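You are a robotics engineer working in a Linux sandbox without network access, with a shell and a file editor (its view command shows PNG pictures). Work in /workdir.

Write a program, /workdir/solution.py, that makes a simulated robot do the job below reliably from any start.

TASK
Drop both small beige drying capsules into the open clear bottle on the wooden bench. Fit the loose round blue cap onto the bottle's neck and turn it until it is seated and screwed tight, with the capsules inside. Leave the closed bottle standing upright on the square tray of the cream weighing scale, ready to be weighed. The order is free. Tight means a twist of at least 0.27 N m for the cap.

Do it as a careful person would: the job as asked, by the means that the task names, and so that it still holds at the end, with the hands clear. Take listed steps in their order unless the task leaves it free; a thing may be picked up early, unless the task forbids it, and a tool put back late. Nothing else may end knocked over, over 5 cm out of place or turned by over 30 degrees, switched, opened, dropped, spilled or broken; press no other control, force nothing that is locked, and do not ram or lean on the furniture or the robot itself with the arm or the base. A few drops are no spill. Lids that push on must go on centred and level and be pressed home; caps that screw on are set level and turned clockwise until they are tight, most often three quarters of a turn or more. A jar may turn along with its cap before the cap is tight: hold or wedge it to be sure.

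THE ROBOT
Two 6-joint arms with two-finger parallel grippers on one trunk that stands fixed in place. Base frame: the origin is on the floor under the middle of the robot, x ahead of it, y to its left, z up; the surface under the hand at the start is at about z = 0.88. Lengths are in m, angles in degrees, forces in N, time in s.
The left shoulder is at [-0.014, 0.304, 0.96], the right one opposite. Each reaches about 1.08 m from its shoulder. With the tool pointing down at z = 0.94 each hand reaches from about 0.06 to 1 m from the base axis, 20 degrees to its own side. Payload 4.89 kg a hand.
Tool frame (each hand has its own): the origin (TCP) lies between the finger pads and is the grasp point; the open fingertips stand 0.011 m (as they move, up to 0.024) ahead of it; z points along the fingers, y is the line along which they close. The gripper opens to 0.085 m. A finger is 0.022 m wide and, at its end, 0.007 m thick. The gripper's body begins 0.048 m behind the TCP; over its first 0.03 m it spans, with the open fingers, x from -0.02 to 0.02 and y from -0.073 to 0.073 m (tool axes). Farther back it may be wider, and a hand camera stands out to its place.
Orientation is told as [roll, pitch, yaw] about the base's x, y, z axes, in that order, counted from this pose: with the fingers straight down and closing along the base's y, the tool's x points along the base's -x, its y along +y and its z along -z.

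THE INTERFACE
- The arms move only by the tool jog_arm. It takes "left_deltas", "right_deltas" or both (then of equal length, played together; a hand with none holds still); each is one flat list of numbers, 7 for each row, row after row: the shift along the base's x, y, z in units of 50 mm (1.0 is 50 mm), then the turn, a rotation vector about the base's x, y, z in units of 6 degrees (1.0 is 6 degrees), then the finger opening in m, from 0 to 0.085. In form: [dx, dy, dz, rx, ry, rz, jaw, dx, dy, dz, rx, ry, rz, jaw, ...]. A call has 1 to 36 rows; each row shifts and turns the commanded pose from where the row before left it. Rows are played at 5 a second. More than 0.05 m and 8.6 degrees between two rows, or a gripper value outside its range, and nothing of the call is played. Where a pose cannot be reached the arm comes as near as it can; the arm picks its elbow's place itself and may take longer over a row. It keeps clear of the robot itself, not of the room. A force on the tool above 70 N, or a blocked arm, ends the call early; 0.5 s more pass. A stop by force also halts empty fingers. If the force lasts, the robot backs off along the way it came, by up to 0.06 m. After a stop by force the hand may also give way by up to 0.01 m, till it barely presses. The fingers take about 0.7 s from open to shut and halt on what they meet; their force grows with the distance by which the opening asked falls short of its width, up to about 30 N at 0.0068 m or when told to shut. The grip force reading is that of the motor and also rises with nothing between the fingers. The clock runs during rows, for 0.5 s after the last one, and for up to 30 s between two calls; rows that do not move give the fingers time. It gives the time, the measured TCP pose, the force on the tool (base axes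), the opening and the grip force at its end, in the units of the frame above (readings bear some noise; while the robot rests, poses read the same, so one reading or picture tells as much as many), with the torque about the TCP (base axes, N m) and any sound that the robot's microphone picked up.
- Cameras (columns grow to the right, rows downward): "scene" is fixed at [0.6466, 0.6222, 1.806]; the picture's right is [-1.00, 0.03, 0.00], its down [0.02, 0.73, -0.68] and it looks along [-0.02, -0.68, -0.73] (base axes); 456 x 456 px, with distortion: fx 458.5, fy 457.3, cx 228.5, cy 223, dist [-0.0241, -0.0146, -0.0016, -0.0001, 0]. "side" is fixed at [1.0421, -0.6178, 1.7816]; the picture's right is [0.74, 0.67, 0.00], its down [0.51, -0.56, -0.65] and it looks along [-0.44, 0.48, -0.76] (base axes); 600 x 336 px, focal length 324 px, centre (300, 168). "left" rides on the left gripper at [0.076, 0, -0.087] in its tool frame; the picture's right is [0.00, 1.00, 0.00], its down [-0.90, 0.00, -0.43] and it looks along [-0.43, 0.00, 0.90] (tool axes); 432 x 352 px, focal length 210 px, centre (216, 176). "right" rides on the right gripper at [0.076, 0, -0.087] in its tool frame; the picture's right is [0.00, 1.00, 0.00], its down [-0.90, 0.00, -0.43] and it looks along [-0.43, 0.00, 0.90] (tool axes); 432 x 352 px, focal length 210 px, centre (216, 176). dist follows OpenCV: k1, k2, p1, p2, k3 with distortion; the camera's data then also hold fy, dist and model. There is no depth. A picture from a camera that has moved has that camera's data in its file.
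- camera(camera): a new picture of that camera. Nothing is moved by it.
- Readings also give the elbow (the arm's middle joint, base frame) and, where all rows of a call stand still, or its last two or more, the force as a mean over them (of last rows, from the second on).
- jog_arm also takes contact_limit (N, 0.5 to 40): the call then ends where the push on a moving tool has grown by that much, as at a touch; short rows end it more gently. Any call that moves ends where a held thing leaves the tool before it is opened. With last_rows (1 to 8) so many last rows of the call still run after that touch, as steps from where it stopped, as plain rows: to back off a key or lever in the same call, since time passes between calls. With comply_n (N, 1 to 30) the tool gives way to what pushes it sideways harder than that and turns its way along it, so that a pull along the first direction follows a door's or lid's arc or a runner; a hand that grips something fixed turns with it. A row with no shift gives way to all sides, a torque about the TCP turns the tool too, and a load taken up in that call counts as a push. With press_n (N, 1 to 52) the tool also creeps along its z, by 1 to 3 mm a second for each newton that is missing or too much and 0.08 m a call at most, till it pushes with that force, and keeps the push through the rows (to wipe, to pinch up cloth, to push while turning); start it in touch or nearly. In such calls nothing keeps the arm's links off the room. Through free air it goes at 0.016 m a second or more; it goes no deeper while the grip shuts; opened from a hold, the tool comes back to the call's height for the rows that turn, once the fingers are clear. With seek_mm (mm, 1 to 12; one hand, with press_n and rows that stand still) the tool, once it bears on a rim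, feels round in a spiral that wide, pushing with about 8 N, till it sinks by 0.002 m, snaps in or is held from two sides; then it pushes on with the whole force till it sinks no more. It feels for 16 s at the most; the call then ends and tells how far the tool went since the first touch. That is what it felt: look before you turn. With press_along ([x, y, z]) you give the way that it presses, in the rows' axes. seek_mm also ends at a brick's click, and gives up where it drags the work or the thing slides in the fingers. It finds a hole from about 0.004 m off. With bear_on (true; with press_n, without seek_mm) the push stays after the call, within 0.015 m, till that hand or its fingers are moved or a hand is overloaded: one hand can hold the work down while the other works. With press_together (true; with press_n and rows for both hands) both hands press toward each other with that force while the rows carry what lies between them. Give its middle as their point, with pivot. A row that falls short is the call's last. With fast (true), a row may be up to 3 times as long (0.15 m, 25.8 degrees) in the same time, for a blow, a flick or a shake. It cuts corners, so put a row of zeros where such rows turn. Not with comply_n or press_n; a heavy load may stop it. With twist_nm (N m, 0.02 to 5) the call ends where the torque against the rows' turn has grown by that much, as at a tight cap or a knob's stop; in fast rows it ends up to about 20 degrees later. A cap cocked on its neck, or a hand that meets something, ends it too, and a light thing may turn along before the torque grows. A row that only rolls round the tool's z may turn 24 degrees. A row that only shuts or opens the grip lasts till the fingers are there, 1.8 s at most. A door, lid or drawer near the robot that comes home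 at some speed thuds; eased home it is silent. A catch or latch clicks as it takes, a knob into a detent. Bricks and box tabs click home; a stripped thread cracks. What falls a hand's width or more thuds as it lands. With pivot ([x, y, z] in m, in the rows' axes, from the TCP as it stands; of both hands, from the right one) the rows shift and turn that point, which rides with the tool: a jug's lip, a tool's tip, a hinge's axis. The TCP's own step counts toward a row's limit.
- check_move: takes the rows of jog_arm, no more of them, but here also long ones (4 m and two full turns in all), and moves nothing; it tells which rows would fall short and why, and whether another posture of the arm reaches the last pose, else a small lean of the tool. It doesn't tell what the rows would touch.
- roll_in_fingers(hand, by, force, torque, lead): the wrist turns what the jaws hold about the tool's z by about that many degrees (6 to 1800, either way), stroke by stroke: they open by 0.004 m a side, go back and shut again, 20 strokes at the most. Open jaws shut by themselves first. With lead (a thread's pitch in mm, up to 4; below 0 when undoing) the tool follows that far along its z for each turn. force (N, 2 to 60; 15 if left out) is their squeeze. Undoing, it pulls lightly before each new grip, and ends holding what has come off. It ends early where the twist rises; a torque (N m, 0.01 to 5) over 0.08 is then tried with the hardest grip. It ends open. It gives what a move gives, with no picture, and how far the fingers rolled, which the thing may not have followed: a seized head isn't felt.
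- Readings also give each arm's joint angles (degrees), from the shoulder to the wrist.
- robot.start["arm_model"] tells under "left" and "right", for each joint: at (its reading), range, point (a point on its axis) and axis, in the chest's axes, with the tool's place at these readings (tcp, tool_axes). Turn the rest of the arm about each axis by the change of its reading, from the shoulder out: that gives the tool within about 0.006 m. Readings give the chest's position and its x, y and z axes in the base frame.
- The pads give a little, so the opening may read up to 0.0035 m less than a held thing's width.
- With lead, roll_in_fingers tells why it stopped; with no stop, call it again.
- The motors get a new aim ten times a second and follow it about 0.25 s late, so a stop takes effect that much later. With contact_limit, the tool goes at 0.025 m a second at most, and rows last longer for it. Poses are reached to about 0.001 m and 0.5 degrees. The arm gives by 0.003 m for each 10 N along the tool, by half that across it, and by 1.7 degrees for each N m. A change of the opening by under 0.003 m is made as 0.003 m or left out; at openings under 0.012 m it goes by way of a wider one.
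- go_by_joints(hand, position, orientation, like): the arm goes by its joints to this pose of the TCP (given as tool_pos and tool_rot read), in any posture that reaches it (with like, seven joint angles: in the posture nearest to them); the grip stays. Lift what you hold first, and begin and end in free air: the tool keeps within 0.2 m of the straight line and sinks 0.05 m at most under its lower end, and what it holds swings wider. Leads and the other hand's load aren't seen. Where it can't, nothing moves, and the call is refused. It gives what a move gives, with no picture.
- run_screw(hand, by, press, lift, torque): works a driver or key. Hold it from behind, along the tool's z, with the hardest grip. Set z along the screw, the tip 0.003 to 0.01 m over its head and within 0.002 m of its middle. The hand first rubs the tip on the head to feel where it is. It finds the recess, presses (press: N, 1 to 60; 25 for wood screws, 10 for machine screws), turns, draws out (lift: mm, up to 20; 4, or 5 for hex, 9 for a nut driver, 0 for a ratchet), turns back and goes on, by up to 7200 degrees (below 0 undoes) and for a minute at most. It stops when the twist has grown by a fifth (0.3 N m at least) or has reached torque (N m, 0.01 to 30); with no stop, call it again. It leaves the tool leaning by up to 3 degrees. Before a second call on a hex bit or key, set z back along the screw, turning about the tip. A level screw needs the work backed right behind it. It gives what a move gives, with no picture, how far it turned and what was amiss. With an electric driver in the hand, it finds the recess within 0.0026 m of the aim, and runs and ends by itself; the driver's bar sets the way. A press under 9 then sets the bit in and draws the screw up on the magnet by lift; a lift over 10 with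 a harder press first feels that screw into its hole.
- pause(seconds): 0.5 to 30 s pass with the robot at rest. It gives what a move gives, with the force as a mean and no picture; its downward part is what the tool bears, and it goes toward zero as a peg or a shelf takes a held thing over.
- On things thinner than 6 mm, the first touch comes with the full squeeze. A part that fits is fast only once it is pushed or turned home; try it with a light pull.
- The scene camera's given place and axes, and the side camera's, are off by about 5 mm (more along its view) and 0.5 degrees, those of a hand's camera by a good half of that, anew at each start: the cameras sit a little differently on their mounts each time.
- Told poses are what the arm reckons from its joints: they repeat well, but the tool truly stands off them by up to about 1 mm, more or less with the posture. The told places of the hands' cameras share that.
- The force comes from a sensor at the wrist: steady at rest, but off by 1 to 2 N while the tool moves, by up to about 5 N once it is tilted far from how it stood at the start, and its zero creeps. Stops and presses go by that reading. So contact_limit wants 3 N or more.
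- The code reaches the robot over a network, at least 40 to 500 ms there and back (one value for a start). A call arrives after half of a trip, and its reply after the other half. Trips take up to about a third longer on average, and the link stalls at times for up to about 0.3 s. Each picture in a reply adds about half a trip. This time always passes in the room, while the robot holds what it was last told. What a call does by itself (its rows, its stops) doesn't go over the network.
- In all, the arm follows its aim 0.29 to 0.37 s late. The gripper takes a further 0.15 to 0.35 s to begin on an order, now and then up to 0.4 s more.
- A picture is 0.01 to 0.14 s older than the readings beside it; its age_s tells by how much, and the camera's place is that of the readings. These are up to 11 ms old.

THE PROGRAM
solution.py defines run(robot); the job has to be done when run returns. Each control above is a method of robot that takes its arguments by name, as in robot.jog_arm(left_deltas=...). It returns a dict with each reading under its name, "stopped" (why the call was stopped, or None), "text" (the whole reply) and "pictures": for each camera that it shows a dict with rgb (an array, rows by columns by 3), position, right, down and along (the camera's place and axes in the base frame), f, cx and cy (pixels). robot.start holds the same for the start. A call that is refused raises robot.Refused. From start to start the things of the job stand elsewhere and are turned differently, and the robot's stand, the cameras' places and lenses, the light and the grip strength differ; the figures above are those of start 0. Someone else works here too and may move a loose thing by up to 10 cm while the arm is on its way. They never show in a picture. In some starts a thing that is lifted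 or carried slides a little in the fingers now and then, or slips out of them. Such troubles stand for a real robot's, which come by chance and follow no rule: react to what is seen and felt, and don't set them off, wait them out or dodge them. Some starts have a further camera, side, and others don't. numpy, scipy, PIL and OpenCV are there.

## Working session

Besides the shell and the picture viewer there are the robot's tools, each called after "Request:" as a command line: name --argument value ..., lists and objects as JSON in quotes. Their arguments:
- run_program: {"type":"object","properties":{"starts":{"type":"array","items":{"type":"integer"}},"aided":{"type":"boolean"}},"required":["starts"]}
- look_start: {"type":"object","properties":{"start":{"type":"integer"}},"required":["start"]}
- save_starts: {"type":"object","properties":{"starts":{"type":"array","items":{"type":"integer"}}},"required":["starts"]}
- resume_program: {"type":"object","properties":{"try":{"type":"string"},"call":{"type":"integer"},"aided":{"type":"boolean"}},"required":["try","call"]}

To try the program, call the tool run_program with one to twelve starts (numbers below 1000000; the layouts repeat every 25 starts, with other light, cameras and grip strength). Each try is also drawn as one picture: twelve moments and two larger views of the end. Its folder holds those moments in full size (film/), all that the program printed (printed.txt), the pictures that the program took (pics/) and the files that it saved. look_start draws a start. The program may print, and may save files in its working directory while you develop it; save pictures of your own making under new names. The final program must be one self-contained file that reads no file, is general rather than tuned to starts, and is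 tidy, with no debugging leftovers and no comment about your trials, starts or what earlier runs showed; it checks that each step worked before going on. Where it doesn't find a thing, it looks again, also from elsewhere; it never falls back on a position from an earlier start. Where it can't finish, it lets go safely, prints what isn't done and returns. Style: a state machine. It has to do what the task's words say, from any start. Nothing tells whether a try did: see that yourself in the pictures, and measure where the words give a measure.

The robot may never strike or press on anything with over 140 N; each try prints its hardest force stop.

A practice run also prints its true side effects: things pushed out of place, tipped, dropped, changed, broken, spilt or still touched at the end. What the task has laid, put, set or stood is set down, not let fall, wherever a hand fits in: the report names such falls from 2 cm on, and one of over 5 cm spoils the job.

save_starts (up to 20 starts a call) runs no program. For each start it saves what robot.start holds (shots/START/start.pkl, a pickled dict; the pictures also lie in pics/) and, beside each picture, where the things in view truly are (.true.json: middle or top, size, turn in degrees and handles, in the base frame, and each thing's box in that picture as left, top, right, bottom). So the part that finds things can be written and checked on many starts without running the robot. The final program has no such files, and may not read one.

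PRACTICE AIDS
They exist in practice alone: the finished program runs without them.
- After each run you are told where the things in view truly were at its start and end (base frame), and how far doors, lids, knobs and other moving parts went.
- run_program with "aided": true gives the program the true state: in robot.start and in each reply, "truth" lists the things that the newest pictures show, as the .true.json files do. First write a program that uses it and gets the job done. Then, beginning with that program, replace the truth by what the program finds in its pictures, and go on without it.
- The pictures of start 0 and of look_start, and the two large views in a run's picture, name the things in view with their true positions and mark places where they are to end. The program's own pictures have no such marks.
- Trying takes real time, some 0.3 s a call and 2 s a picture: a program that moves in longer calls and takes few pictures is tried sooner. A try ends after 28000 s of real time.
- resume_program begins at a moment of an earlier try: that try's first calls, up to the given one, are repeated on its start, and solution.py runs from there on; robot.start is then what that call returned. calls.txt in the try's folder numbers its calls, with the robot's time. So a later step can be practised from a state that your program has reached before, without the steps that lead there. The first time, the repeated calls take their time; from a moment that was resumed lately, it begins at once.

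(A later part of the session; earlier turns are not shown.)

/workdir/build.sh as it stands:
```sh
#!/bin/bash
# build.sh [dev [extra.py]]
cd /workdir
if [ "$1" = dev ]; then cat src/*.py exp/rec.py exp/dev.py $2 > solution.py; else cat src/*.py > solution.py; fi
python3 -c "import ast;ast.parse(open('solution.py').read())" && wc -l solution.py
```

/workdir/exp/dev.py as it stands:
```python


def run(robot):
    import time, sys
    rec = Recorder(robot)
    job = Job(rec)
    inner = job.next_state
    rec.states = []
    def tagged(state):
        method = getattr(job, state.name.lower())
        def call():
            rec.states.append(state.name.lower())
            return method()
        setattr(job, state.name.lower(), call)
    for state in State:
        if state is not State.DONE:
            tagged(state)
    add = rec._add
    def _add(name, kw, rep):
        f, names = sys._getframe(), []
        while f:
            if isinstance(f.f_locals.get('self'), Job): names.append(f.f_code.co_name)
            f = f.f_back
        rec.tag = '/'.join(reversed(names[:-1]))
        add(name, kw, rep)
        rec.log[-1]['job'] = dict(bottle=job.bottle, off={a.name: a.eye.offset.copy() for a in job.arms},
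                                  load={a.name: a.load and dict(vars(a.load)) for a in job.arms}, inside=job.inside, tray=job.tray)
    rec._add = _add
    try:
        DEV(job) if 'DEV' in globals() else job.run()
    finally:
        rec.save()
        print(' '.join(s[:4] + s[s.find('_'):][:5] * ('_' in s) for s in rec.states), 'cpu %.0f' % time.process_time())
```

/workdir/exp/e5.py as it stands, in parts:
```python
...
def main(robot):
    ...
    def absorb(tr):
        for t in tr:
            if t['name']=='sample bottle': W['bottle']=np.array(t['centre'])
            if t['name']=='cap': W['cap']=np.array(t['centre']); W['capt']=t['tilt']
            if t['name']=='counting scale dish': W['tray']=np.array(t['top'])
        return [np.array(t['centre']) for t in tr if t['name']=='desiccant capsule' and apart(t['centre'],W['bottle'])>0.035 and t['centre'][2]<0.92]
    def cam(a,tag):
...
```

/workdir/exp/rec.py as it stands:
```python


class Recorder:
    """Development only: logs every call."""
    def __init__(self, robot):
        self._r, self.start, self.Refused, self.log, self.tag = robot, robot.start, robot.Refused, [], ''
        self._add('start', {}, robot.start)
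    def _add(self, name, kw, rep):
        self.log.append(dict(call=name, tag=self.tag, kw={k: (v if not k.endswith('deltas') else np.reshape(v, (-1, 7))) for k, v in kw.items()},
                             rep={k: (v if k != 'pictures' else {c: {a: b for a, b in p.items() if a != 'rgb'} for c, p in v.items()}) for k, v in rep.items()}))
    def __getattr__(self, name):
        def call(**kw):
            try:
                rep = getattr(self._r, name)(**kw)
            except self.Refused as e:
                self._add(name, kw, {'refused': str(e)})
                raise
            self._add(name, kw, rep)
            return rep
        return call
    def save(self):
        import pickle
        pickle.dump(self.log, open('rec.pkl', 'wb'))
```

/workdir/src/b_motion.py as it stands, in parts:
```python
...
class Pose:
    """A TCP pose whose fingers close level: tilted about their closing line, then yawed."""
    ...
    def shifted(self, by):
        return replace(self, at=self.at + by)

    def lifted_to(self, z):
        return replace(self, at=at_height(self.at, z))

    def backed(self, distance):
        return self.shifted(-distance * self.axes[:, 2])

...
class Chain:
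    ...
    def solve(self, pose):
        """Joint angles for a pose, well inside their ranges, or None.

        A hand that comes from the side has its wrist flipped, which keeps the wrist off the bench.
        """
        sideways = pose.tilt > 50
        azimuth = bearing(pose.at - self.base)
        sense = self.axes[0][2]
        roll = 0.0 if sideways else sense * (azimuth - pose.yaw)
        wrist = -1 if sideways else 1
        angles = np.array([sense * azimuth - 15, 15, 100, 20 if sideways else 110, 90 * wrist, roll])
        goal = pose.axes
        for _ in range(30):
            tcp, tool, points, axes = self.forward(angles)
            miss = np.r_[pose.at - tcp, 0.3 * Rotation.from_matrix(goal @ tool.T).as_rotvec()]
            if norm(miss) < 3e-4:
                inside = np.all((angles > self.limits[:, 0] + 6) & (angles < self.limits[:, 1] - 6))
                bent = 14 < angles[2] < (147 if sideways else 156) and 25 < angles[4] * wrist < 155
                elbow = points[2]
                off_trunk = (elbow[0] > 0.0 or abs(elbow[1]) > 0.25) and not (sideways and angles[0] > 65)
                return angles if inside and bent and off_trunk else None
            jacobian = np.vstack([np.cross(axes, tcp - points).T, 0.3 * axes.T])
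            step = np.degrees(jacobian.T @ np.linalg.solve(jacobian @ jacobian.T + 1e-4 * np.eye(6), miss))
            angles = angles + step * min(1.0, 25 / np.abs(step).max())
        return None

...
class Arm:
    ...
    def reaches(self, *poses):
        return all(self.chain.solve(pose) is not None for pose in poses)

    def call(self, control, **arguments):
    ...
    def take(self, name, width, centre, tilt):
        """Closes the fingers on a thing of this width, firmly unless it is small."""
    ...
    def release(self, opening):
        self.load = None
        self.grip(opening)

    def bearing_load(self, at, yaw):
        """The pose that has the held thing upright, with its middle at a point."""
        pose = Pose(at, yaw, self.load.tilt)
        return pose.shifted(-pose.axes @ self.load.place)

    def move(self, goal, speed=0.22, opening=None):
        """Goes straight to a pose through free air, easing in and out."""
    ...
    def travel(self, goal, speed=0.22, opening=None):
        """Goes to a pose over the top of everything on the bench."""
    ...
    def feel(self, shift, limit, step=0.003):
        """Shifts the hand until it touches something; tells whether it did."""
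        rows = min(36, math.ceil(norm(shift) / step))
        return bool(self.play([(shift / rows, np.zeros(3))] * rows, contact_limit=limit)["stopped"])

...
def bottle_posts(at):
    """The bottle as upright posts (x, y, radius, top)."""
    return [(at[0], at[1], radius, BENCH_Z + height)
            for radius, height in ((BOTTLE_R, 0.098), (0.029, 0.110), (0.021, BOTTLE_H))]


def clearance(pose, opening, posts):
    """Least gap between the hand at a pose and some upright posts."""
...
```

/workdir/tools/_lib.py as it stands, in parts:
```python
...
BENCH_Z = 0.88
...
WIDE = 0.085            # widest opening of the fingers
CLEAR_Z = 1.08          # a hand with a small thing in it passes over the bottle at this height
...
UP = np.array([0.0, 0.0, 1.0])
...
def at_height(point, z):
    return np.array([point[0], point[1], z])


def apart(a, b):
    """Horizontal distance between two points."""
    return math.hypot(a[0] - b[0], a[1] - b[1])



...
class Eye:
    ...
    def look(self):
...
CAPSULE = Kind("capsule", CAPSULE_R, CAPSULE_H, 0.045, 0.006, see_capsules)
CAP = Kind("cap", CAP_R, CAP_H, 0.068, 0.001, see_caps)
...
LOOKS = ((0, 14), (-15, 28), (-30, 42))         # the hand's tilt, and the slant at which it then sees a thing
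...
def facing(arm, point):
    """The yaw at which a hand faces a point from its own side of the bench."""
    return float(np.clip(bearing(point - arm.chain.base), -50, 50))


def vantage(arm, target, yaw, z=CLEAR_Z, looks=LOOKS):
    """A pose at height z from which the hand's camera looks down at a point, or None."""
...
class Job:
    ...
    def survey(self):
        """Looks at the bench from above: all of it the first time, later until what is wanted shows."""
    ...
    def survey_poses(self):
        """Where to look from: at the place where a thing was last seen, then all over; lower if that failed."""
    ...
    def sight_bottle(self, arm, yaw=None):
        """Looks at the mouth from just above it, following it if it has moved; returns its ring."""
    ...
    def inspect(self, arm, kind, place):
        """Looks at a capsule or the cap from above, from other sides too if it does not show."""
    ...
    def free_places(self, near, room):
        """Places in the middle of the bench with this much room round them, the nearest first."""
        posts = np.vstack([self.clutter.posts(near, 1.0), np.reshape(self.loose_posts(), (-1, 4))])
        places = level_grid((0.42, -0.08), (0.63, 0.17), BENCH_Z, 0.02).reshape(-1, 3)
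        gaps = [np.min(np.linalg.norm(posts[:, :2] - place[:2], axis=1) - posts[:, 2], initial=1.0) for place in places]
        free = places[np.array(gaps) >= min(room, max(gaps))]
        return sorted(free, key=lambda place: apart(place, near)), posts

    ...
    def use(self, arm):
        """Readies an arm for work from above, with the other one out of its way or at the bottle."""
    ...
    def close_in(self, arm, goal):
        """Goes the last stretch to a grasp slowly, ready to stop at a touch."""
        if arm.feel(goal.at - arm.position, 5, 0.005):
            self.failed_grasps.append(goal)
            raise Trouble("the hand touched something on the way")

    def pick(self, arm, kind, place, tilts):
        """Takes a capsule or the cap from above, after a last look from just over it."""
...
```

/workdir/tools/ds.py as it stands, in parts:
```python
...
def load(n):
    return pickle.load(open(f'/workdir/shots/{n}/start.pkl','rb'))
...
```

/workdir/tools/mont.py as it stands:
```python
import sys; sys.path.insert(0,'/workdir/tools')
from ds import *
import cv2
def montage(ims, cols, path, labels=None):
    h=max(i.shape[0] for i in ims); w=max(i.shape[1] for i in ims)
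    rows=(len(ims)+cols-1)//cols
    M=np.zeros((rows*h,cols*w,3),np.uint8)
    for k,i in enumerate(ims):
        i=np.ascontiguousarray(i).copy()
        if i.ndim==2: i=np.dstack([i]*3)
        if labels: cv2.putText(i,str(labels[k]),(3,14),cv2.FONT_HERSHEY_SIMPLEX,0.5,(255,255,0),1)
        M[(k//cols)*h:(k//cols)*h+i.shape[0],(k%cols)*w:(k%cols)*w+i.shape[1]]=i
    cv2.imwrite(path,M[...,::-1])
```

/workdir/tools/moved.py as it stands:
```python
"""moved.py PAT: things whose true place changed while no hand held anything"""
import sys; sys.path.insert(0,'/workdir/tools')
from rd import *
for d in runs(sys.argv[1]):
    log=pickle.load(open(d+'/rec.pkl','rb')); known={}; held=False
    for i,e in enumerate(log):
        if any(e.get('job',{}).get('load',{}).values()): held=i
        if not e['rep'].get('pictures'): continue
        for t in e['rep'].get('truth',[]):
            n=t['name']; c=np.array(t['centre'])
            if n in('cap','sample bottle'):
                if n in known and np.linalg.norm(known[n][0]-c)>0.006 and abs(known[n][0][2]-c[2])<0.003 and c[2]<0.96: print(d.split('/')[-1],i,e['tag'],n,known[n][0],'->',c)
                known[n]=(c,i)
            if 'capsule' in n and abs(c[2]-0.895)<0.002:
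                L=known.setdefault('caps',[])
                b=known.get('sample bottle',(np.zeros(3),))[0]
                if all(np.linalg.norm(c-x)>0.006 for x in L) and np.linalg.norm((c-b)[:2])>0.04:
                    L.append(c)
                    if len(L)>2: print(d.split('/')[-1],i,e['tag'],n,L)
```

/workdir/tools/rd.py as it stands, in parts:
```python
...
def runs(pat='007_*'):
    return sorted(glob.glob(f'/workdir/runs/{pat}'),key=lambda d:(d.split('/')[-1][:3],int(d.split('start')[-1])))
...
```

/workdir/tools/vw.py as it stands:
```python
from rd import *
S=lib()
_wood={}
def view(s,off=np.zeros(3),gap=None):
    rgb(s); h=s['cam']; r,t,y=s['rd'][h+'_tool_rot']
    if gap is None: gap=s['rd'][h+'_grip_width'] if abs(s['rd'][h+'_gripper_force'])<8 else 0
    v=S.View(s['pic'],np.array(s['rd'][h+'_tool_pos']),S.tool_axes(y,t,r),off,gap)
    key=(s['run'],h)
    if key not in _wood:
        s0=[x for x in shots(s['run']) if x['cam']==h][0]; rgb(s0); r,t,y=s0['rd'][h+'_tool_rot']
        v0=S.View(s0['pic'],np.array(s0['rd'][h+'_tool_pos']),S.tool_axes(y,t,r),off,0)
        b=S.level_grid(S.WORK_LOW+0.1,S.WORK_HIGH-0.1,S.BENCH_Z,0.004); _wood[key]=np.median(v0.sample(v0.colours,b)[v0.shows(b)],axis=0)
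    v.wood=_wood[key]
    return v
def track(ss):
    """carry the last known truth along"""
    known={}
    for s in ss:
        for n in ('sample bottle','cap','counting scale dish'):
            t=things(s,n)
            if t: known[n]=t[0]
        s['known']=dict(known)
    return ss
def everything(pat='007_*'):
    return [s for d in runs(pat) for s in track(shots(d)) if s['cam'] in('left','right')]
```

```bash
cd /workdir && sed -i "s/n=t\['name'\]; c=np.array(t\['centre'\])/n=t['name']; c=np.array(t.get('centre',[0,0,0]))/" tools/moved.py && python3 tools/moved.py '00[89]_*'; python3 - <<'E'
import sys; sys.path.insert(0,'/workdir/tools')
from rd import *
for d in runs('009_*'):
    log=pickle.load(open(d+'/rec.pkl','rb'))
    o=[]
    for e in log:
        if e['call']=='camera' and e['tag'].endswith('follow_bottle'):
            o.append('%.0f'%(e['job']['load']['right']['place'][0]*1e3))
    o.append('%.0f'%([e for e in log if e['tag']=='carry_bottle/set_down' or e['tag']=='carry_bottle'][-4]['job']['load']['right'] or {'place':[0]})['place'][0].__mul__(1e3) if o else '')
    c=[ '%.1f'%(e['job']['load']['left']['place'][2]*1e3) for e in log if e['tag']=='seat_cap' and e['job']['load']['left']][:1]
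    print(d.split('/')[-1],o,c)
E
python3 tools/acc.py '009_*' | cut -c1-330
```

```text
008_start23 38 shift_bottle/sight_bottle sample bottle [ 0.356 -0.193  0.948] -> [ 0.42  -0.081  0.948]
009_start9 97 survey cap [0.372 0.24  0.893] -> [0.313 0.25  0.893]
009_start8 L [ 0.8  1.5 -0.3] R [0. 0. 0.] | drop [0.2 0.2] | drop [0.3 0.2] | seat ring [-0.9  0.3] place [-0.2  0.2 14.9] tcp-b [0.2 0.2] z 1.0273 F [ 0.8 -0.1  1.7]
009_start9 L [3.3 0.4 0.8] R [0. 0. 0.] | drop [0.8 0.2] | drop [0.4 0.4] | seat ring [0.1 0.3] place [-0.6 -0.  14.1] tcp-b [ 0.8 -0.7] z 1.0420 F [-0.1 -0.3  0.5] | SEEK | seat ring [-0.2  0.7] place [-0.7  0.  13.9] tcp-b [ 0.6 -0.5] z 1.0422 F [0.1 0.1 0.7] | SEEK | seat ring [-0.1  0.5] place [-0.7  0.  14.1] tcp-b [-0.4 -0
009_start10 L [ 2.1 -1.3 -3.9] R [ 1.1  0.5 -4.7] | drop [0.2 0.2] | drop [0.1 0.1] | seat ring [-0.2  0.4] place [-0.6  0.2 15.1] tcp-b [ 0.  -0.6] z 1.0433 F [ 0.1 -0.5  0.9] | SEEK | set foot 1.6
009_start11 L [-2.1  0.8 -4. ] R [ 1.8 -2.6  2.8] | drop [0.3 0.1] | drop [ 0.2 -0.1] | seat ring [1.2 0.6] place [-0.3 -0.2 15.7] tcp-b [-0.3 -0.5] z 1.0440 F [ 1.  -1.   1.1] | SEEK | set foot 0.5
009_start12 L [ 1.3 -1.5 -0.9] R [0. 0. 0.] | drop [-0.2 -0. ] | drop [-0.1  0. ] | seat ring [-0.  -0.2] place [-0.8  0.2 14.3] tcp-b [ 0.4 -1.2] z 1.0270 F [-0.2  0.3  0.4]
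009_start13 L [-1.4 -3.5 -2. ] R [ 2.  -0.5 -0.4] | drop [-0.5  0. ] | drop [-0.3 -0.6] | seat ring [ 0.1 -0.2] place [-1.5  0.3 15.1] tcp-b [ 0.1 -1.3] z 1.0429 F [ 0.5 -0.3  1. ] | SEEK | set foot 0.6
009_start14 L [-1.9  0.3  5.1] R [0. 0. 0.] | drop [-0. -0.] | drop [-0.1  0.3] | seat ring [-0.4  0.8] place [-0.3 -0.4 14.7] tcp-b [-0.  -0.7] z 1.0430 F [-0.1  0.1  0.8] | SEEK | set foot -2.1
009_start15 L [1.1 0.3 3.8] R [ 2.5  1.2 -7. ] | drop [-0.4 -0.3] | drop [-0.3 -0.1] | seat ring [ 0.8 -0.3] place [-0.8  0.2 15.2] tcp-b [ 0.5 -0.9] z 1.0436 F [-0.5  0.3  0.8] | SEEK | set foot -1.6
009_start17 L [ 4.7 -5.2 -0.7] R [0. 0. 0.] | drop [-0.1 -0.3] | drop [-0.2 -0.5] | seat ring [-0.1 -1. ] place [-1.9  0.  17.6] tcp-b [ 0.2 -1.5] z 1.0296 F [-1.5  0.7  1.1] | set foot -1.5
009_start20 L [-0.4 -1.6  0.2] R [-0.8  1.   0.1] | drop [-0.   0.2] | drop [-0.4  0.3] | seat ring [ 0.3 -0.5] place [-0.1  0.1 15.2] tcp-b [ 0.5 -0.6] z 1.0431 F [-0.2 -0.7  0.6] | SEEK | set foot 2.6
009_start24 L [ 5.2  0.7 -3.9] R [ 1.6 -1.  -5.6] | drop [ 0.2 -0.1] | drop [ 0.1 -0.3] | seat ring [ 0.4 -0.1] place [-1.6  0.1 15.6] tcp-b [-0.1 -1.7] z 1.0437 F [ 0.1 -0.1  0.5] | SEEK | set foot -0.2
009_start29 L [-0.4  1.6 -0.7] R [0. 0. 0.] | drop [ 0.5 -0.6] | drop [ 0.3 -0.5] | seat ring [ 0.2 -0.4] place [-0.3 -0.4 15.1] tcp-b [-0.7  0. ] z 1.0281 F [-0.2 -0.2  0.6] | set foot -4.7Traceback (most recent call last):
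  File "<stdin>", line 9, in <module>
IndexError: list index out of range
```

```bash
cd /workdir && python3 - <<'E'
import sys; sys.path.insert(0,'/workdir/tools')
from vw import *
for d in runs('00[789]_*'):
    log=pickle.load(open(d+'/rec.pkl','rb')); rd=dict(log[0]['rep']); o=[]
    for e in log[1:]:
        rd.update(e['rep'])
        if e['call']=='camera' and e['kw']['camera']=='right' and rd['right_tool_rot'][1]>70 and 0.066<rd['right_grip_width']<0.072:
            t=[t for t in e['rep'].get('truth',[]) if t['name']=='sample bottle']
            if t: o.append('%.0f/%d'%((rd['right_tool_pos'][2]-t[0]['centre'][2]+0.068)*1e3,t[0].get('tilt',0)))
    print(d.split('/')[-1],o,end='; ')
E
```

```text
007_start1 ['59/0', '59/0', '59/0', '59/0', '59/0', '59/0', '59/0', '59/0', '59/0']; 007_start2 ['58/0', '58/0', '58/0', '57/0', '57/0', '57/0', '57/0', '63/0', '63/0']; 007_start3 ['58/0', '58/0']; 007_start4 ['58/0', '58/0', '58/0', '58/0', '58/0', '78/0', '79/0', '81/0', '81/0']; 007_start5 ['59/0', '59/0', '59/0', '59/0', '59/0', '59/0', '59/0', '59/0', '60/0']; 007_start6 ['58/0', '58/0', '58/0', '58/0', '58/0', '58/0', '58/0', '57/1', '58/0']; 007_start16 ['58/0', '58/0', '58/0', '58/0', '58/0', '58/0', '58/1', '58/0', '59/0']; 007_start18 ['58/0', '58/0', '58/0', '58/0', '58/0', '58/0', '58/0', '58/0', '58/0']; 007_start19 ['58/0', '58/0', '58/0', '58/0', '58/0', '58/0', '58/0', '58/1', '58/0']; 007_start21 ['58/0', '58/0', '58/0', '58/0', '58/0', '58/0', '57/0', '58/0', '58/1']; 007_start22 ['59/0', '59/0', '59/0', '59/0', '59/0', '58/0', '58/0', '59/0', '58/0']; 007_start23 []; 008_start7 ['59/0', '59/1', '59/0', '59/1']; 008_start23 ['58/0', '58/1', '59/0', '58/0']; 009_start8 ['59/0']; 009_start9 []; 009_start10 ['58/0', '59/0', '58/0', '58/1']; 009_start11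 ['58/0', '58/0', '58/0', '59/0']; 009_start12 ['59/0', '59/1']; 009_start13 ['58/0', '58/0', '58/0', '59/0']; 009_start14 ['58/0', '58/0', '58/0', '58/0']; 009_start15 ['58/0', '58/1', '58/0', '58/0']; 009_start17 ['58/0', '58/1', '58/0', '63/2']; 009_start20 ['56/0', '57/0', '57/0', '56/0']; 009_start24 ['58/0', '58/0', '58/0', '58/0']; 009_start29 ['59/0', '59/0', '59/0', '59/0']; 
```

```bash
cd /workdir && cp -r src exp/src_v1 && cat > exp/e6.py <<'E'


def DEV(job):
    """data: dropped capsules, cap on its side and upside down"""
    def truth(name):
        return [t for t in job.left.readings.get('truth', []) if t['name'] == name]
    job.survey()
    arm = job.left
    job.sight_bottle(arm)
    places = []
    for capsule in list(job.capsules):
        a = min(job.arms, key=lambda a: apart(a.chain.base, capsule.at))
        job.pick(a, CAPSULE, capsule.at, [0])
        a.move(a.pose.lifted_to(CLEAR_Z))
        a.release(0.05)
        a.call('pause', seconds=3)
        a.eye.look()
        t = [np.array(t['centre']) for t in truth('desiccant capsule')]
        places.append(min(t, key=lambda p: apart(p, capsule.at), default=capsule.at))
    def views(place, tag, yaws=()):
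        a = min(job.arms, key=lambda a: apart(a.chain.base, place))
        job.use(a)
        f = facing(a, place)
        for yaw, z, looks in [(f, 1.18, LOOKS), (f, CLEAR_Z, LOOKS), (f + 60, CLEAR_Z, LOOKS), (f - 60, CLEAR_Z, LOOKS)] + [(y, CLEAR_Z, LOOKS[2:]) for y in yaws]:
            pose = vantage(a, place, yaw, z, looks)
            if pose:
                a.travel(pose, opening=0.06)
                a.eye.look()
    for place in places:
        views(place, 'capsule')
    job.use(arm)
    cap = job.inspect(arm, CAP, job.cap.at)
    at = cap.at
    free = [p for p in job.free_places(at, 0.07)[0] + [at] if apart(p, job.bottle) > 0.13]
    posts = bottle_posts(job.bottle) + [(*p[:2], 0.015, 0.91) for p in places]
    best = None
    for p in free:
        for turn in (0, 20, -20, 40, -40, 60, -60):
            poses = [Pose(at_height(p, BENCH_Z + 0.013), facing(arm, p) + turn, t).backed(0.018) for t in (-30, 15, 60)]
            if min(clearance(q, 0.068, posts) for q in poses) > 0.015 and arm.reaches(*poses, *(q.lifted_to(CLEAR_Z) for q in poses)):
                best = (p, poses[0].yaw); break
        if best: break
    if not best:
        print('no place'); return
    p, yaw = best
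    print('place', p, yaw)
    job.pick(arm, CAP, at, [0])
    arm.travel(arm.bearing_load(at_height(p, BENCH_Z + 0.025), yaw))
    arm.feel(-0.03 * UP, 4, 0.002); arm.release(0.068)
    arm.move(arm.pose.lifted_to(CLEAR_Z))
    for step, (h1, h2, y1) in enumerate(((0.013, 0.0235, yaw), (0.0235, 0.013, yaw))):
        g = Pose(at_height(p, BENCH_Z + h1), y1, -30).backed(0.018)
        arm.travel(g.shifted(0.05 * UP), opening=0.068)
        arm.eye.look()
        job.close_in(arm, g)
        arm.take('cap', 0.047, at_height(p, BENCH_Z + h1), 60)
        arm.move(arm.pose.shifted(0.05 * UP))
        arm.move(arm.bearing_load(at_height(p, BENCH_Z + h2 + 0.015), yaw))
        arm.feel(-0.03 * UP, 4, 0.002)
        print('down', arm.position + arm.axes @ arm.load.place)
        arm.release(0.068)
        arm.move(arm.pose.lifted_to(CLEAR_Z))
        arm.move(replace(arm.pose, tilt=0))
        views(at_height(p, BENCH_Z + h2), 'cap', (yaw, yaw + 20, yaw + 150, yaw - 150) if step == 0 else ())
        t = truth('cap')
        print(t and (t[0]['centre'], t[0].get('tilt')))
        if t: p = np.array(t[0]['centre'])
        job.use(arm)
    job.empty_surveys = 0
    for a, pose in job.survey_poses():
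        job.use(a); a.travel(pose, opening=WIDE); a.eye.look()
E
sed -i 's/sideways = pose.tilt > 50/sideways = pose.tilt > HOLD_TILT - 3/' src/b_motion.py && ./build.sh dev exp/e6.py
```

```text
1511 solution.py
```

Request:
run_program --starts '[1,2,5,6,10,14]' --aided true

```text
start 1: the program ran to its end; ended at 277 s after 141 calls; force stops 0; side effects: none; picture: runs/010_start1/film.png
truly, at the start (base frame, m): desiccant capsule middle [0.316, -0.34, 0.895], turned 78.0 degrees; sample bottle middle [0.657, 0.078, 0.948], turned 109.0 degrees; desiccant capsule middle [0.455, 0.049, 0.895], turned -70.0 degrees; counting scale dish top [0.97, -0.17, 0.975], turned -90.0 degrees; cap middle [0.461, 0.19, 0.893], turned -90.0 degrees; sanding block middle [0.551, 0.31, 0.895], turned -10.0 degrees; ground spacer middle [0.631, 0.2, 0.886], turned -78.0 degrees
truly, at the end (base frame, m): desiccant capsule middle [0.316, -0.34, 0.895], turned 132.0 degrees; sample bottle middle [0.657, 0.078, 0.948], turned 109.0 degrees; desiccant capsule middle [0.353, 0.115, 0.889], turned 49.0 degrees; counting scale dish top [0.97, -0.17, 0.975], turned -90.0 degrees; counting scale zero button middle [0.805, -0.195, 0.93], slid to -0.0 (shut 0.0, open 0.004); counting scale piece dial middle [0.798, -0.258, 0.922], turned to 0.0 degrees (shut 0.0, open 180.0); hex bolt middle [0.703, -0.174, 0.887], turned -83.0 degrees; hex bolt middle [0.58, -0.174, 0.887], turned -89.0 degrees; hex bolt middle [0.669, -0.306, 0.887], turned -96.0 degrees; hex bolt middle [0.618, -0.307, 0.887], turned -91.0 degrees; large nut middle [0.682, -0.096, 0.888], turned -97.0 degrees; large nut middle [0.592, -0.096, 0.888], turned -96.0 degrees; large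 nut middle [0.683, -0.05, 0.888], turned -96.0 degrees; large nut middle [0.729, -0.05, 0.888], turned -86.0 degrees; counting scale switch middle [0.87, -0.312, 0.922], turned to -0.0 degrees (shut 0.0, open 90.0); battery pack middle [0.68, -0.43, 0.909], turned -90.0 degrees
truly, parts that move: thickness gauge switch turns from 0 (shut) to 90 (open) degrees: 0 at the start, 0 to 0 on the way, 0 at the end; thickness gauge lever turns from 0 (shut) to 70 (open) degrees: -0 at the start, -0 to -0 on the way, -0 at the end; thickness gauge plunger slides from 0 (shut) to 58 (open) mm: -0 at the start, -0 to -0 on the way, -0 at the end; hand tapper crank turns from 0 (shut) to 2345 (open) degrees: 0 at the start, 0 to 0 on the way, 0 at the end; hand tapper spindle slides from 0 (shut) to 11 (open) mm: 0 at the start, 0 to 0 on the way, 0 at the end; counting scale zero button slides from 0 (shut) to 4 (open) mm: -0 at the start, -0 to -0 on the way, -0 at the end; counting scale piece dial turns from 0 (shut) to 180 (open) degrees: 0 at the start, 0 to 0 on the way, 0 at the end; counting scale switch turns from 0 (shut) to 90 (open) degrees: -0 at the start, -0 to -0 on the way, -0 at the end
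place [0.46 0.1  0.88] -38.65980825409008
down [0.45964863 0.10040915 0.90397723]
([0.458, 0.098, 0.904], 90)
down [0.45844008 0.09782072 0.8927024 ]
([0.459, 0.098, 0.893], 180)
surv cpu 3

start 2: the program crashed; ended at 88 s after 44 calls; force stops 0; side effects: sample bottle is still touched; picture: runs/010_start2/film.png
truly, at the start (base frame, m): desiccant capsule middle [0.37, -0.316, 0.895], turned -79.0 degrees; sample bottle middle [0.525, 0.034, 0.948], turned -90.0 degrees; desiccant capsule middle [0.457, 0.037, 0.895], turned -160.0 degrees; counting scale dish top [0.92, -0.17, 0.975], turned -90.0 degrees; cap middle [0.404, 0.19, 0.893], turned -90.0 degrees; ground spacer middle [0.574, 0.2, 0.886], turned -78.0 degrees; sanding block middle [0.494, 0.31, 0.895], turned -10.0 degrees; large nut middle [0.542, -0.096, 0.888], turned -96.0 degrees; large nut middle [0.633, -0.05, 0.888], turned -96.0 degrees; square nut blank middle [0.55, 0.43, 0.885], turned -90.0 degrees; hex bolt middle [0.53, -0.174, 0.887], turned -89.0 degrees; large nut middle [0.679, -0.05, 0.888], turned -86.0 degrees; large nut middle [0.632, -0.096, 0.888], turned -97.0 degrees; thickness gauge switch middle [0.873, 0.13, 1.058], turned to 0.0 degrees (shut 0.0, open 90.0)
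truly, at the end (base frame, m): desiccant capsule middle [0.369, -0.318, 0.895], turned -98.0 degrees; sample bottle middle [0.525, 0.034, 0.948], turned -90.0 degrees; desiccant capsule middle [0.457, 0.037, 0.895], turned -160.0 degrees; counting scale dish top [0.92, -0.17, 0.975], turned -90.0 degrees; large nut middle [0.542, -0.096, 0.888], turned -96.0 degrees; cap middle [0.404, 0.19, 0.893], turned -90.0 degrees; large nut middle [0.633, -0.05, 0.888], turned -96.0 degrees; ground spacer middle [0.574, 0.2, 0.886], turned -78.0 degrees; hex bolt middle [0.53, -0.174, 0.887], turned -89.0 degrees; large nut middle [0.632, -0.096, 0.888], turned -97.0 degrees; large nut middle [0.679, -0.05, 0.888], turned -86.0 degrees; sanding block middle [0.494, 0.31, 0.895], turned -10.0 degrees; hex bolt middle [0.653, -0.174, 0.887], turned -83.0 degrees; fitting bench third drawer middle [0.426, -0.242, 0.751], slid to 0.0 (shut 0.0, open 0.37); hex bolt middle [0.568, -0.307, 0.887], turned -91.0 degrees; counting scale zero button middle [0.755, -0.195, 0.93], slid to -0.0 (shut 0.0, open 0.004)
truly, parts that move: thickness gauge switch turns from 0 (shut) to 90 (open) degrees: 0 at the start, 0 to 0 on the way, 0 at the end; thickness gauge lever turns from 0 (shut) to 70 (open) degrees: -0 at the start, -0 to -0 on the way, -0 at the end; hand tapper crank turns from 0 (shut) to 2345 (open) degrees: 0 at the start, 0 to 0 on the way, 0 at the end; thickness gauge plunger slides from 0 (shut) to 58 (open) mm: -0 at the start, -0 to -0 on the way, -0 at the end; hand tapper spindle slides from 0 (shut) to 11 (open) mm: 0 at the start, 0 to 0 on the way, 0 at the end; hand tapper carriage slides from 0 (shut) to 100 (open) mm: 0 at the start, 0 to 0 on the way, 0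 at the end; hand tapper oiler button slides from 0 (shut) to 4 (open) mm: -0 at the start, -0 to -0 on the way, -0 at the end; dowel collar steel dowel slides from 0 (shut) to 13 (open) mm: 0 at the start, 0 to 0 on the way, 0 at the end
surv cpu 3
Traceback (most recent call last):
  File "solution.py", line 1437, in run
    DEV(job) if 'DEV' in globals() else job.run()
    ~~~^^^^^
  File "solution.py", line 1453, in DEV
    job.pick(a, CAPSULE, capsule.at, [0])
    ~~~~~~~~^^^^^^^^^^^^^^^^^^^^^^^^^^^^^
  File "solution.py", line 1292, in pick
    self.close_in(arm, grasp.shifted(seen.at - thing.at))
    ~~~~~~~~~~~~~^^^^^^^^^^^^^^^^^^^^^^^^^^^^^^^^^^^^^^^^
  File "solution.py", line 1278, in close_in
    raise Trouble("the hand touched something on the way")
<run_path>.Trouble: the hand touched something on the way

start 5: the program ran to its end; ended at 291 s after 141 calls; force stops 0; side effects: none; picture: runs/010_start5/film.png
truly, at the start (base frame, m): desiccant capsule middle [0.455, -0.267, 0.895], turned 0.0 degrees; sample bottle middle [0.366, 0.167, 0.948], turned 77.0 degrees; desiccant capsule middle [0.494, 0.033, 0.895], turned 104.0 degrees; counting scale dish top [0.92, -0.12, 0.975], turned -90.0 degrees; hex bolt middle [0.568, -0.257, 0.887], turned -91.0 degrees; hex bolt middle [0.53, -0.124, 0.887], turned -89.0 degrees; hex bolt middle [0.619, -0.257, 0.887], turned -96.0 degrees; large nut middle [0.542, -0.047, 0.888], turned -96.0 degrees; hex bolt middle [0.653, -0.124, 0.887], turned -83.0 degrees; counting scale piece dial middle [0.748, -0.208, 0.922], turned to 0.0 degrees (shut 0.0, open 180.0); battery pack middle [0.63, -0.38, 0.909], turned -90.0 degrees; counting scale zero button middle [0.755, -0.145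, 0.93], slid to -0.0 (shut 0.0, open 0.004); large nut middle [0.632, -0.046, 0.888], turned -97.0 degrees; cap middle [0.444, 0.24, 0.893], turned -90.0 degrees; sanding block middle [0.534, 0.36, 0.895], turned -10.0 degrees; large nut middle [0.633, 0.0, 0.888], turned -96.0 degrees
truly, at the end (base frame, m): desiccant capsule middle [0.457, -0.271, 0.895], turned -5.0 degrees; sample bottle middle [0.366, 0.167, 0.948], turned 77.0 degrees; desiccant capsule middle [0.431, -0.055, 0.889], turned 142.0 degrees; counting scale dish top [0.92, -0.12, 0.975], turned -90.0 degrees; counting scale piece dial middle [0.748, -0.208, 0.922], turned to 0.0 degrees (shut 0.0, open 180.0); counting scale zero button middle [0.755, -0.145, 0.93], slid to -0.0 (shut 0.0, open 0.004); hex bolt middle [0.619, -0.257, 0.887], turned -96.0 degrees; counting scale switch middle [0.82, -0.262, 0.922], turned to -0.0 degrees (shut 0.0, open 90.0); hex bolt middle [0.653, -0.124, 0.887], turned -83.0 degrees; hex bolt middle [0.568, -0.257, 0.887], turned -91.0 degrees; square nut blank middle [0.55, 0.48, 0.885], turned -90.0 degrees; battery pack middle [0.63, -0.38, 0.909], turned -90.0 degrees; sanding block middle [0.534, 0.36, 0.895], turned -10.0 degrees; counting scale pan middle [0.92, -0.12, 0.979], slid to 0.0 (shut -0.003, open 0.014); hex bolt middle [0.53, -0.124, 0.887], turned -89.0 degrees; large nut middle [0.632, -0.046, 0.888], turned -97.0 degrees
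truly, parts that move: counting scale piece dial turns from 0 (shut) to 180 (open) degrees: 0 at the start, 0 to 0 on the way, 0 at the end; counting scale zero button slides from 0 (shut) to 4 (open) mm: -0 at the start, -0 to -0 on the way, -0 at the end; thickness gauge switch turns from 0 (shut) to 90 (open) degrees: 0 at the start, 0 to 0 on the way, 0 at the end; thickness gauge lever turns from 0 (shut) to 70 (open) degrees: -0 at the start, -0 to -0 on the way, -0 at the end; thickness gauge plunger slides from 0 (shut) to 58 (open) mm: -0 at the start, -0 to -0 on the way, -0 at the end; hand tapper crank turns from 0 (shut) to 2345 (open) degrees: 0 at the start, 0 to 0 on the way, 0 at the end; counting scale switch turns from 0 (shut) to 90 (open) degrees: -0 at the start, -0 to -0 on the way, -0 at the end; counting scale pan slides from -3 (shut) to 14 (open) mm: 0 at the start, 0 to 0 on the way, 0 at the end
place [0.5  0.16 0.88] -70.56925414169272
down [0.49975454 0.16035818 0.90392013]
([0.499, 0.161, 0.904], 90)
down [0.49893455 0.16083704 0.89327691]
([0.499, 0.161, 0.893], 180)
surv cpu 3

start 6: the program crashed; ended at 111 s after 55 calls; force stops 0; side effects: none; picture: runs/010_start6/film.png
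truly, at the start (base frame, m): desiccant capsule middle [0.278, -0.373, 0.895], turned 77.0 degrees; sample bottle middle [0.37, 0.018, 0.948], turned 33.0 degrees; desiccant capsule middle [0.314, 0.14, 0.895], turned 105.0 degrees; counting scale dish top [0.87, -0.17, 0.975], turned -90.0 degrees; hex bolt middle [0.48, -0.174, 0.887], turned -89.0 degrees; large nut middle [0.492, -0.097, 0.888], turned -96.0 degrees; hex bolt middle [0.518, -0.307, 0.887], turned -91.0 degrees; large nut middle [0.582, -0.096, 0.888], turned -97.0 degrees; hex bolt middle [0.603, -0.174, 0.887], turned -83.0 degrees; hex bolt middle [0.569, -0.307, 0.887], turned -96.0 degrees; large nut middle [0.583, -0.05, 0.888], turned -96.0 degrees; counting scale zero button middle [0.705, -0.195, 0.93], slid to -0.0 (shut 0.0, open 0.004); cap middle [0.43, 0.134, 0.893], turned -90.0 degrees; counting scale piece dial middle [0.698, -0.258, 0.922], turned to 0.0 degrees (shut 0.0, open 180.0); large nut middle [0.629, -0.051, 0.888], turned -86.0 degrees
truly, at the end (base frame, m): desiccant capsule middle [0.277, -0.402, 0.889], turned 179.0 degrees; sample bottle middle [0.37, 0.018, 0.948], turned 33.0 degrees; desiccant capsule middle [0.314, 0.14, 0.895], turned 155.0 degrees; counting scale dish top [0.87, -0.17, 0.975], turned -90.0 degrees; hex bolt middle [0.518, -0.307, 0.887], turned -91.0 degrees; square nut blank middle [0.5, 0.43, 0.885], turned -90.0 degrees; battery pack middle [0.58, -0.43, 0.909], turned -90.0 degrees; hex bolt middle [0.48, -0.174, 0.887], turned -89.0 degrees; hex bolt middle [0.569, -0.307, 0.887], turned -96.0 degrees; dowel collar middle [0.55, 0.58, 0.896], turned -90.0 degrees; square nut blank middle [0.56, 0.48, 0.885], turned -90.0 degrees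; fitting bench third drawer middle [0.376, -0.243, 0.751], slid to 0.0 (shut 0.0, open 0.37); battery pack middle [0.6, -0.54, 0.909], turned -90.0 degrees; large nut middle [0.492, -0.097, 0.888], turned -96.0 degrees; bush housing bronze bush middle [0.62, 0.66, 0.917], slid to 0.0 (shut 0.0, open 0.017); sanding block middle [0.52, 0.254, 0.895], turned -10.0 degrees
truly, parts that move: counting scale zero button slides from 0 (shut) to 4 (open) mm: -0 at the start, -0 to -0 on the way, -0 at the end; counting scale piece dial turns from 0 (shut) to 180 (open) degrees: 0 at the start, 0 to 0 on the way, 0 at the end; thickness gauge switch turns from 0 (shut) to 90 (open) degrees: 0 at the start, 0 to 0 on the way, 0 at the end; thickness gauge lever turns from 0 (shut) to 70 (open) degrees: -0 at the start, -0 to -0 on the way, -0 at the end; hand tapper crank turns from 0 (shut) to 2345 (open) degrees: 0 at the start, 0 to 0 on the way, 0 at the end; thickness gauge plunger slides from 0 (shut) to 58 (open) mm: -0 at the start, -0 to -0 on the way, -0 at the end; hand tapper spindle slides from 0 (shut) to 11 (open) mm: 0 at the start, 0 to 0 on the way, 0 at the end; hand tapper carriage slides from 0 (shut) to 100 (open) mm: 0 at the start, 0 to 0 on the way, 0 at the end
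surv cpu 3
Traceback (most recent call last):
  File "solution.py", line 1437, in run
    DEV(job) if 'DEV' in globals() else job.run()
    ~~~^^^^^
  File "solution.py", line 1470, in DEV
    views(place, 'capsule')
    ~~~~~^^^^^^^^^^^^^^^^^^
  File "solution.py", line 1467, in views
    a.travel(pose, opening=0.06)
    ~~~~~~~~^^^^^^^^^^^^^^^^^^^^
  File "solution.py", line 290, in travel
    self.move(goal.lifted_to(max(height, goal.at[2])), speed, opening)
    ~~~~~~~~~^^^^^^^^^^^^^^^^^^^^^^^^^^^^^^^^^^^^^^^^^^^^^^^^^^^^^^^^^
  File "solution.py", line 277, in move
    raise Trouble(f"the {self.name} hand did not get there: {reply['stopped'] or 'it fell short'}")
<run_path>.Trouble: the right hand did not get there: it fell short

start 10: the program ran to its end; ended at 272 s after 141 calls; force stops 0; side effects: none; picture: runs/010_start10/film.png
truly, at the start (base frame, m): desiccant capsule middle [0.442, 0.019, 0.895], turned 161.0 degrees; sample bottle middle [0.584, -0.065, 0.948], turned 144.0 degrees; desiccant capsule middle [0.525, -0.233, 0.895], turned 29.0 degrees; counting scale dish top [0.97, -0.22, 0.975], turned -90.0 degrees; cap middle [0.449, 0.14, 0.893], turned -90.0 degrees; sanding block middle [0.539, 0.26, 0.895], turned -10.0 degrees; ground spacer middle [0.619, 0.15, 0.886], turned -78.0 degrees; square nut blank middle [0.6, 0.38, 0.885], turned -90.0 degrees
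truly, at the end (base frame, m): desiccant capsule middle [0.418, 0.017, 0.889], turned 96.0 degrees; sample bottle middle [0.584, -0.065, 0.948], turned 144.0 degrees; desiccant capsule middle [0.525, -0.233, 0.895], turned 43.0 degrees; counting scale dish top [0.97, -0.22, 0.975], turned -90.0 degrees; counting scale zero button middle [0.805, -0.245, 0.93], slid to -0.0 (shut 0.0, open 0.004); hex bolt middle [0.703, -0.224, 0.887], turned -83.0 degrees; large nut middle [0.682, -0.146, 0.888], turned -97.0 degrees; counting scale piece dial middle [0.798, -0.308, 0.922], turned to 0.0 degrees (shut 0.0, open 180.0); hex bolt middle [0.58, -0.224, 0.887], turned -89.0 degrees; large nut middle [0.592, -0.146, 0.888], turned -96.0 degrees; large nut middle [0.683, -0.1, 0.888], turned -96.0 degrees; large nut middle [0.729, -0.1, 0.888], turned -86.0 degrees; hex bolt middle [0.669, -0.356, 0.887], turned -96.0 degrees; hex bolt middle [0.618, -0.357, 0.887], turned -91.0 degrees; thickness gauge lever middle [0.978, 0.022, 1.152], turned to -0.0 degrees (shut 0.0, open 70.0); counting scale pan middle [0.97, -0.22, 0.979], slid to 0.0 (shut -0.003, open 0.014)
truly, parts that move: thickness gauge switch turns from 0 (shut) to 90 (open) degrees: 0 at the start, 0 to 0 on the way, 0 at the end; hand tapper crank turns from 0 (shut) to 2345 (open) degrees: 0 at the start, 0 to 0 on the way, 0 at the end; thickness gauge lever turns from 0 (shut) to 70 (open) degrees: -0 at the start, -0 to -0 on the way, -0 at the end; thickness gauge plunger slides from 0 (shut) to 58 (open) mm: -0 at the start, -0 to -0 on the way, -0 at the end; hand tapper spindle slides from 0 (shut) to 11 (open) mm: 0 at the start, 0 to 0 on the way, 0 at the end; hand tapper oiler button slides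 from 0 (shut) to 4 (open) mm: -0 at the start, -0 to -0 on the way, -0 at the end; hand tapper carriage slides from 0 (shut) to 100 (open) mm: 0 at the start, 0 to 0 on the way, 0 at the end; dowel collar steel dowel slides from 0 (shut) to 13 (open) mm: 0 at the start, 0 to 0 on the way, 0 at the end
place [0.54 0.1  0.88] -33.70384121183231
down [0.54006675 0.10007124 0.90408464]
([0.535, 0.092, 0.903], 90)
down [0.53464501 0.09231433 0.89370594]
([0.535, 0.092, 0.893], 180)
surv cpu 3

start 14: the program crashed; ended at 117 s after 55 calls; force stops 0; side effects: bank d stock on the floor; picture: runs/010_start14/film.png
truly, at the start (base frame, m): desiccant capsule middle [0.492, -0.052, 0.895], turned 70.0 degrees; sample bottle middle [0.534, 0.088, 0.948], turned 98.0 degrees; desiccant capsule middle [0.328, 0.238, 0.895], turned 155.0 degrees; counting scale dish top [0.97, -0.12, 0.975], turned -90.0 degrees; cap middle [0.47, 0.24, 0.893], turned -90.0 degrees; sanding block middle [0.56, 0.36, 0.895], turned -10.0 degrees; ground spacer middle [0.64, 0.25, 0.886], turned -78.0 degrees; square nut blank middle [0.6, 0.48, 0.885], turned -90.0 degrees; hex bolt middle [0.58, -0.124, 0.887], turned -89.0 degrees
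truly, at the end (base frame, m): desiccant capsule middle [0.404, -0.046, 0.889], turned -80.0 degrees; sample bottle middle [0.534, 0.088, 0.948], turned 98.0 degrees; desiccant capsule middle [-0.698, 1.084, 0.015], turned 26.0 degrees; counting scale dish top [0.97, -0.12, 0.975], turned -90.0 degrees; thickness gauge switch middle [0.923, 0.18, 1.058], turned to 0.0 degrees (shut 0.0, open 90.0); thickness gauge lever middle [0.978, 0.122, 1.152], turned to -0.0 degrees (shut 0.0, open 70.0); large nut middle [0.729, -0.001, 0.888], turned -86.0 degrees; large nut middle [0.683, 0.0, 0.888], turned -96.0 degrees; counting scale zero button middle [0.805, -0.145, 0.93], slid to -0.0 (shut 0.0, open 0.004); counting scale pan middle [0.97, -0.12, 0.979], slid to 0.0 (shut -0.003, open 0.014); large nut middle [0.682, -0.046, 0.888], turned -97.0 degrees; hex bolt middle [0.703, -0.124, 0.887], turned -83.0 degrees; counting scale piece dial middle [0.798, -0.208, 0.922], turned to 0.0 degrees (shut 0.0, open 180.0); large nut middle [0.592, -0.047, 0.888], turned -96.0 degrees; ground spacer middle [0.64, 0.25, 0.886], turned -78.0 degrees; counting scale switch middle [0.87, -0.262, 0.922], turned to -0.0 degrees (shut 0.0, open 90.0)
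truly, parts that move: thickness gauge switch turns from 0 (shut) to 90 (open) degrees: 0 at the start, 0 to 0 on the way, 0 at the end; thickness gauge lever turns from 0 (shut) to 70 (open) degrees: -0 at the start, -0 to -0 on the way, -0 at the end; thickness gauge plunger slides from 0 (shut) to 58 (open) mm: -0 at the start, -0 to -0 on the way, -0 at the end; hand tapper crank turns from 0 (shut) to 2345 (open) degrees: 0 at the start, 0 to 0 on the way, 0 at the end; dowel collar steel dowel slides from 0 (shut) to 13 (open) mm: 0 at the start, 0 to 0 on the way, 0 at the end; counting scale piece dial turns from 0 (shut) to 180 (open) degrees: 0 at the start, 0 to 0 on the way, 0 at the end; counting scale zero button slides from 0 (shut) to 4 (open) mm: -0 at the start, -0 to -0 on the way, -0 at the end; counting scale switch turns from 0 (shut) to 90 (open) degrees: -0 at the start, -0 to -0 on the way, -0 at the end
surv cpu 3
Traceback (most recent call last):
  File "solution.py", line 1437, in run
    DEV(job) if 'DEV' in globals() else job.run()
    ~~~^^^^^
  File "solution.py", line 1453, in DEV
    job.pick(a, CAPSULE, capsule.at, [0])
    ~~~~~~~~^^^^^^^^^^^^^^^^^^^^^^^^^^^^^
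  File "solution.py", line 1282, in pick
    thing = self.inspect(arm, kind, place)
  File "solution.py", line 1163, in inspect
    raise Trouble("it is no longer where it was")
<run_path>.Trouble: it is no longer where it was
```

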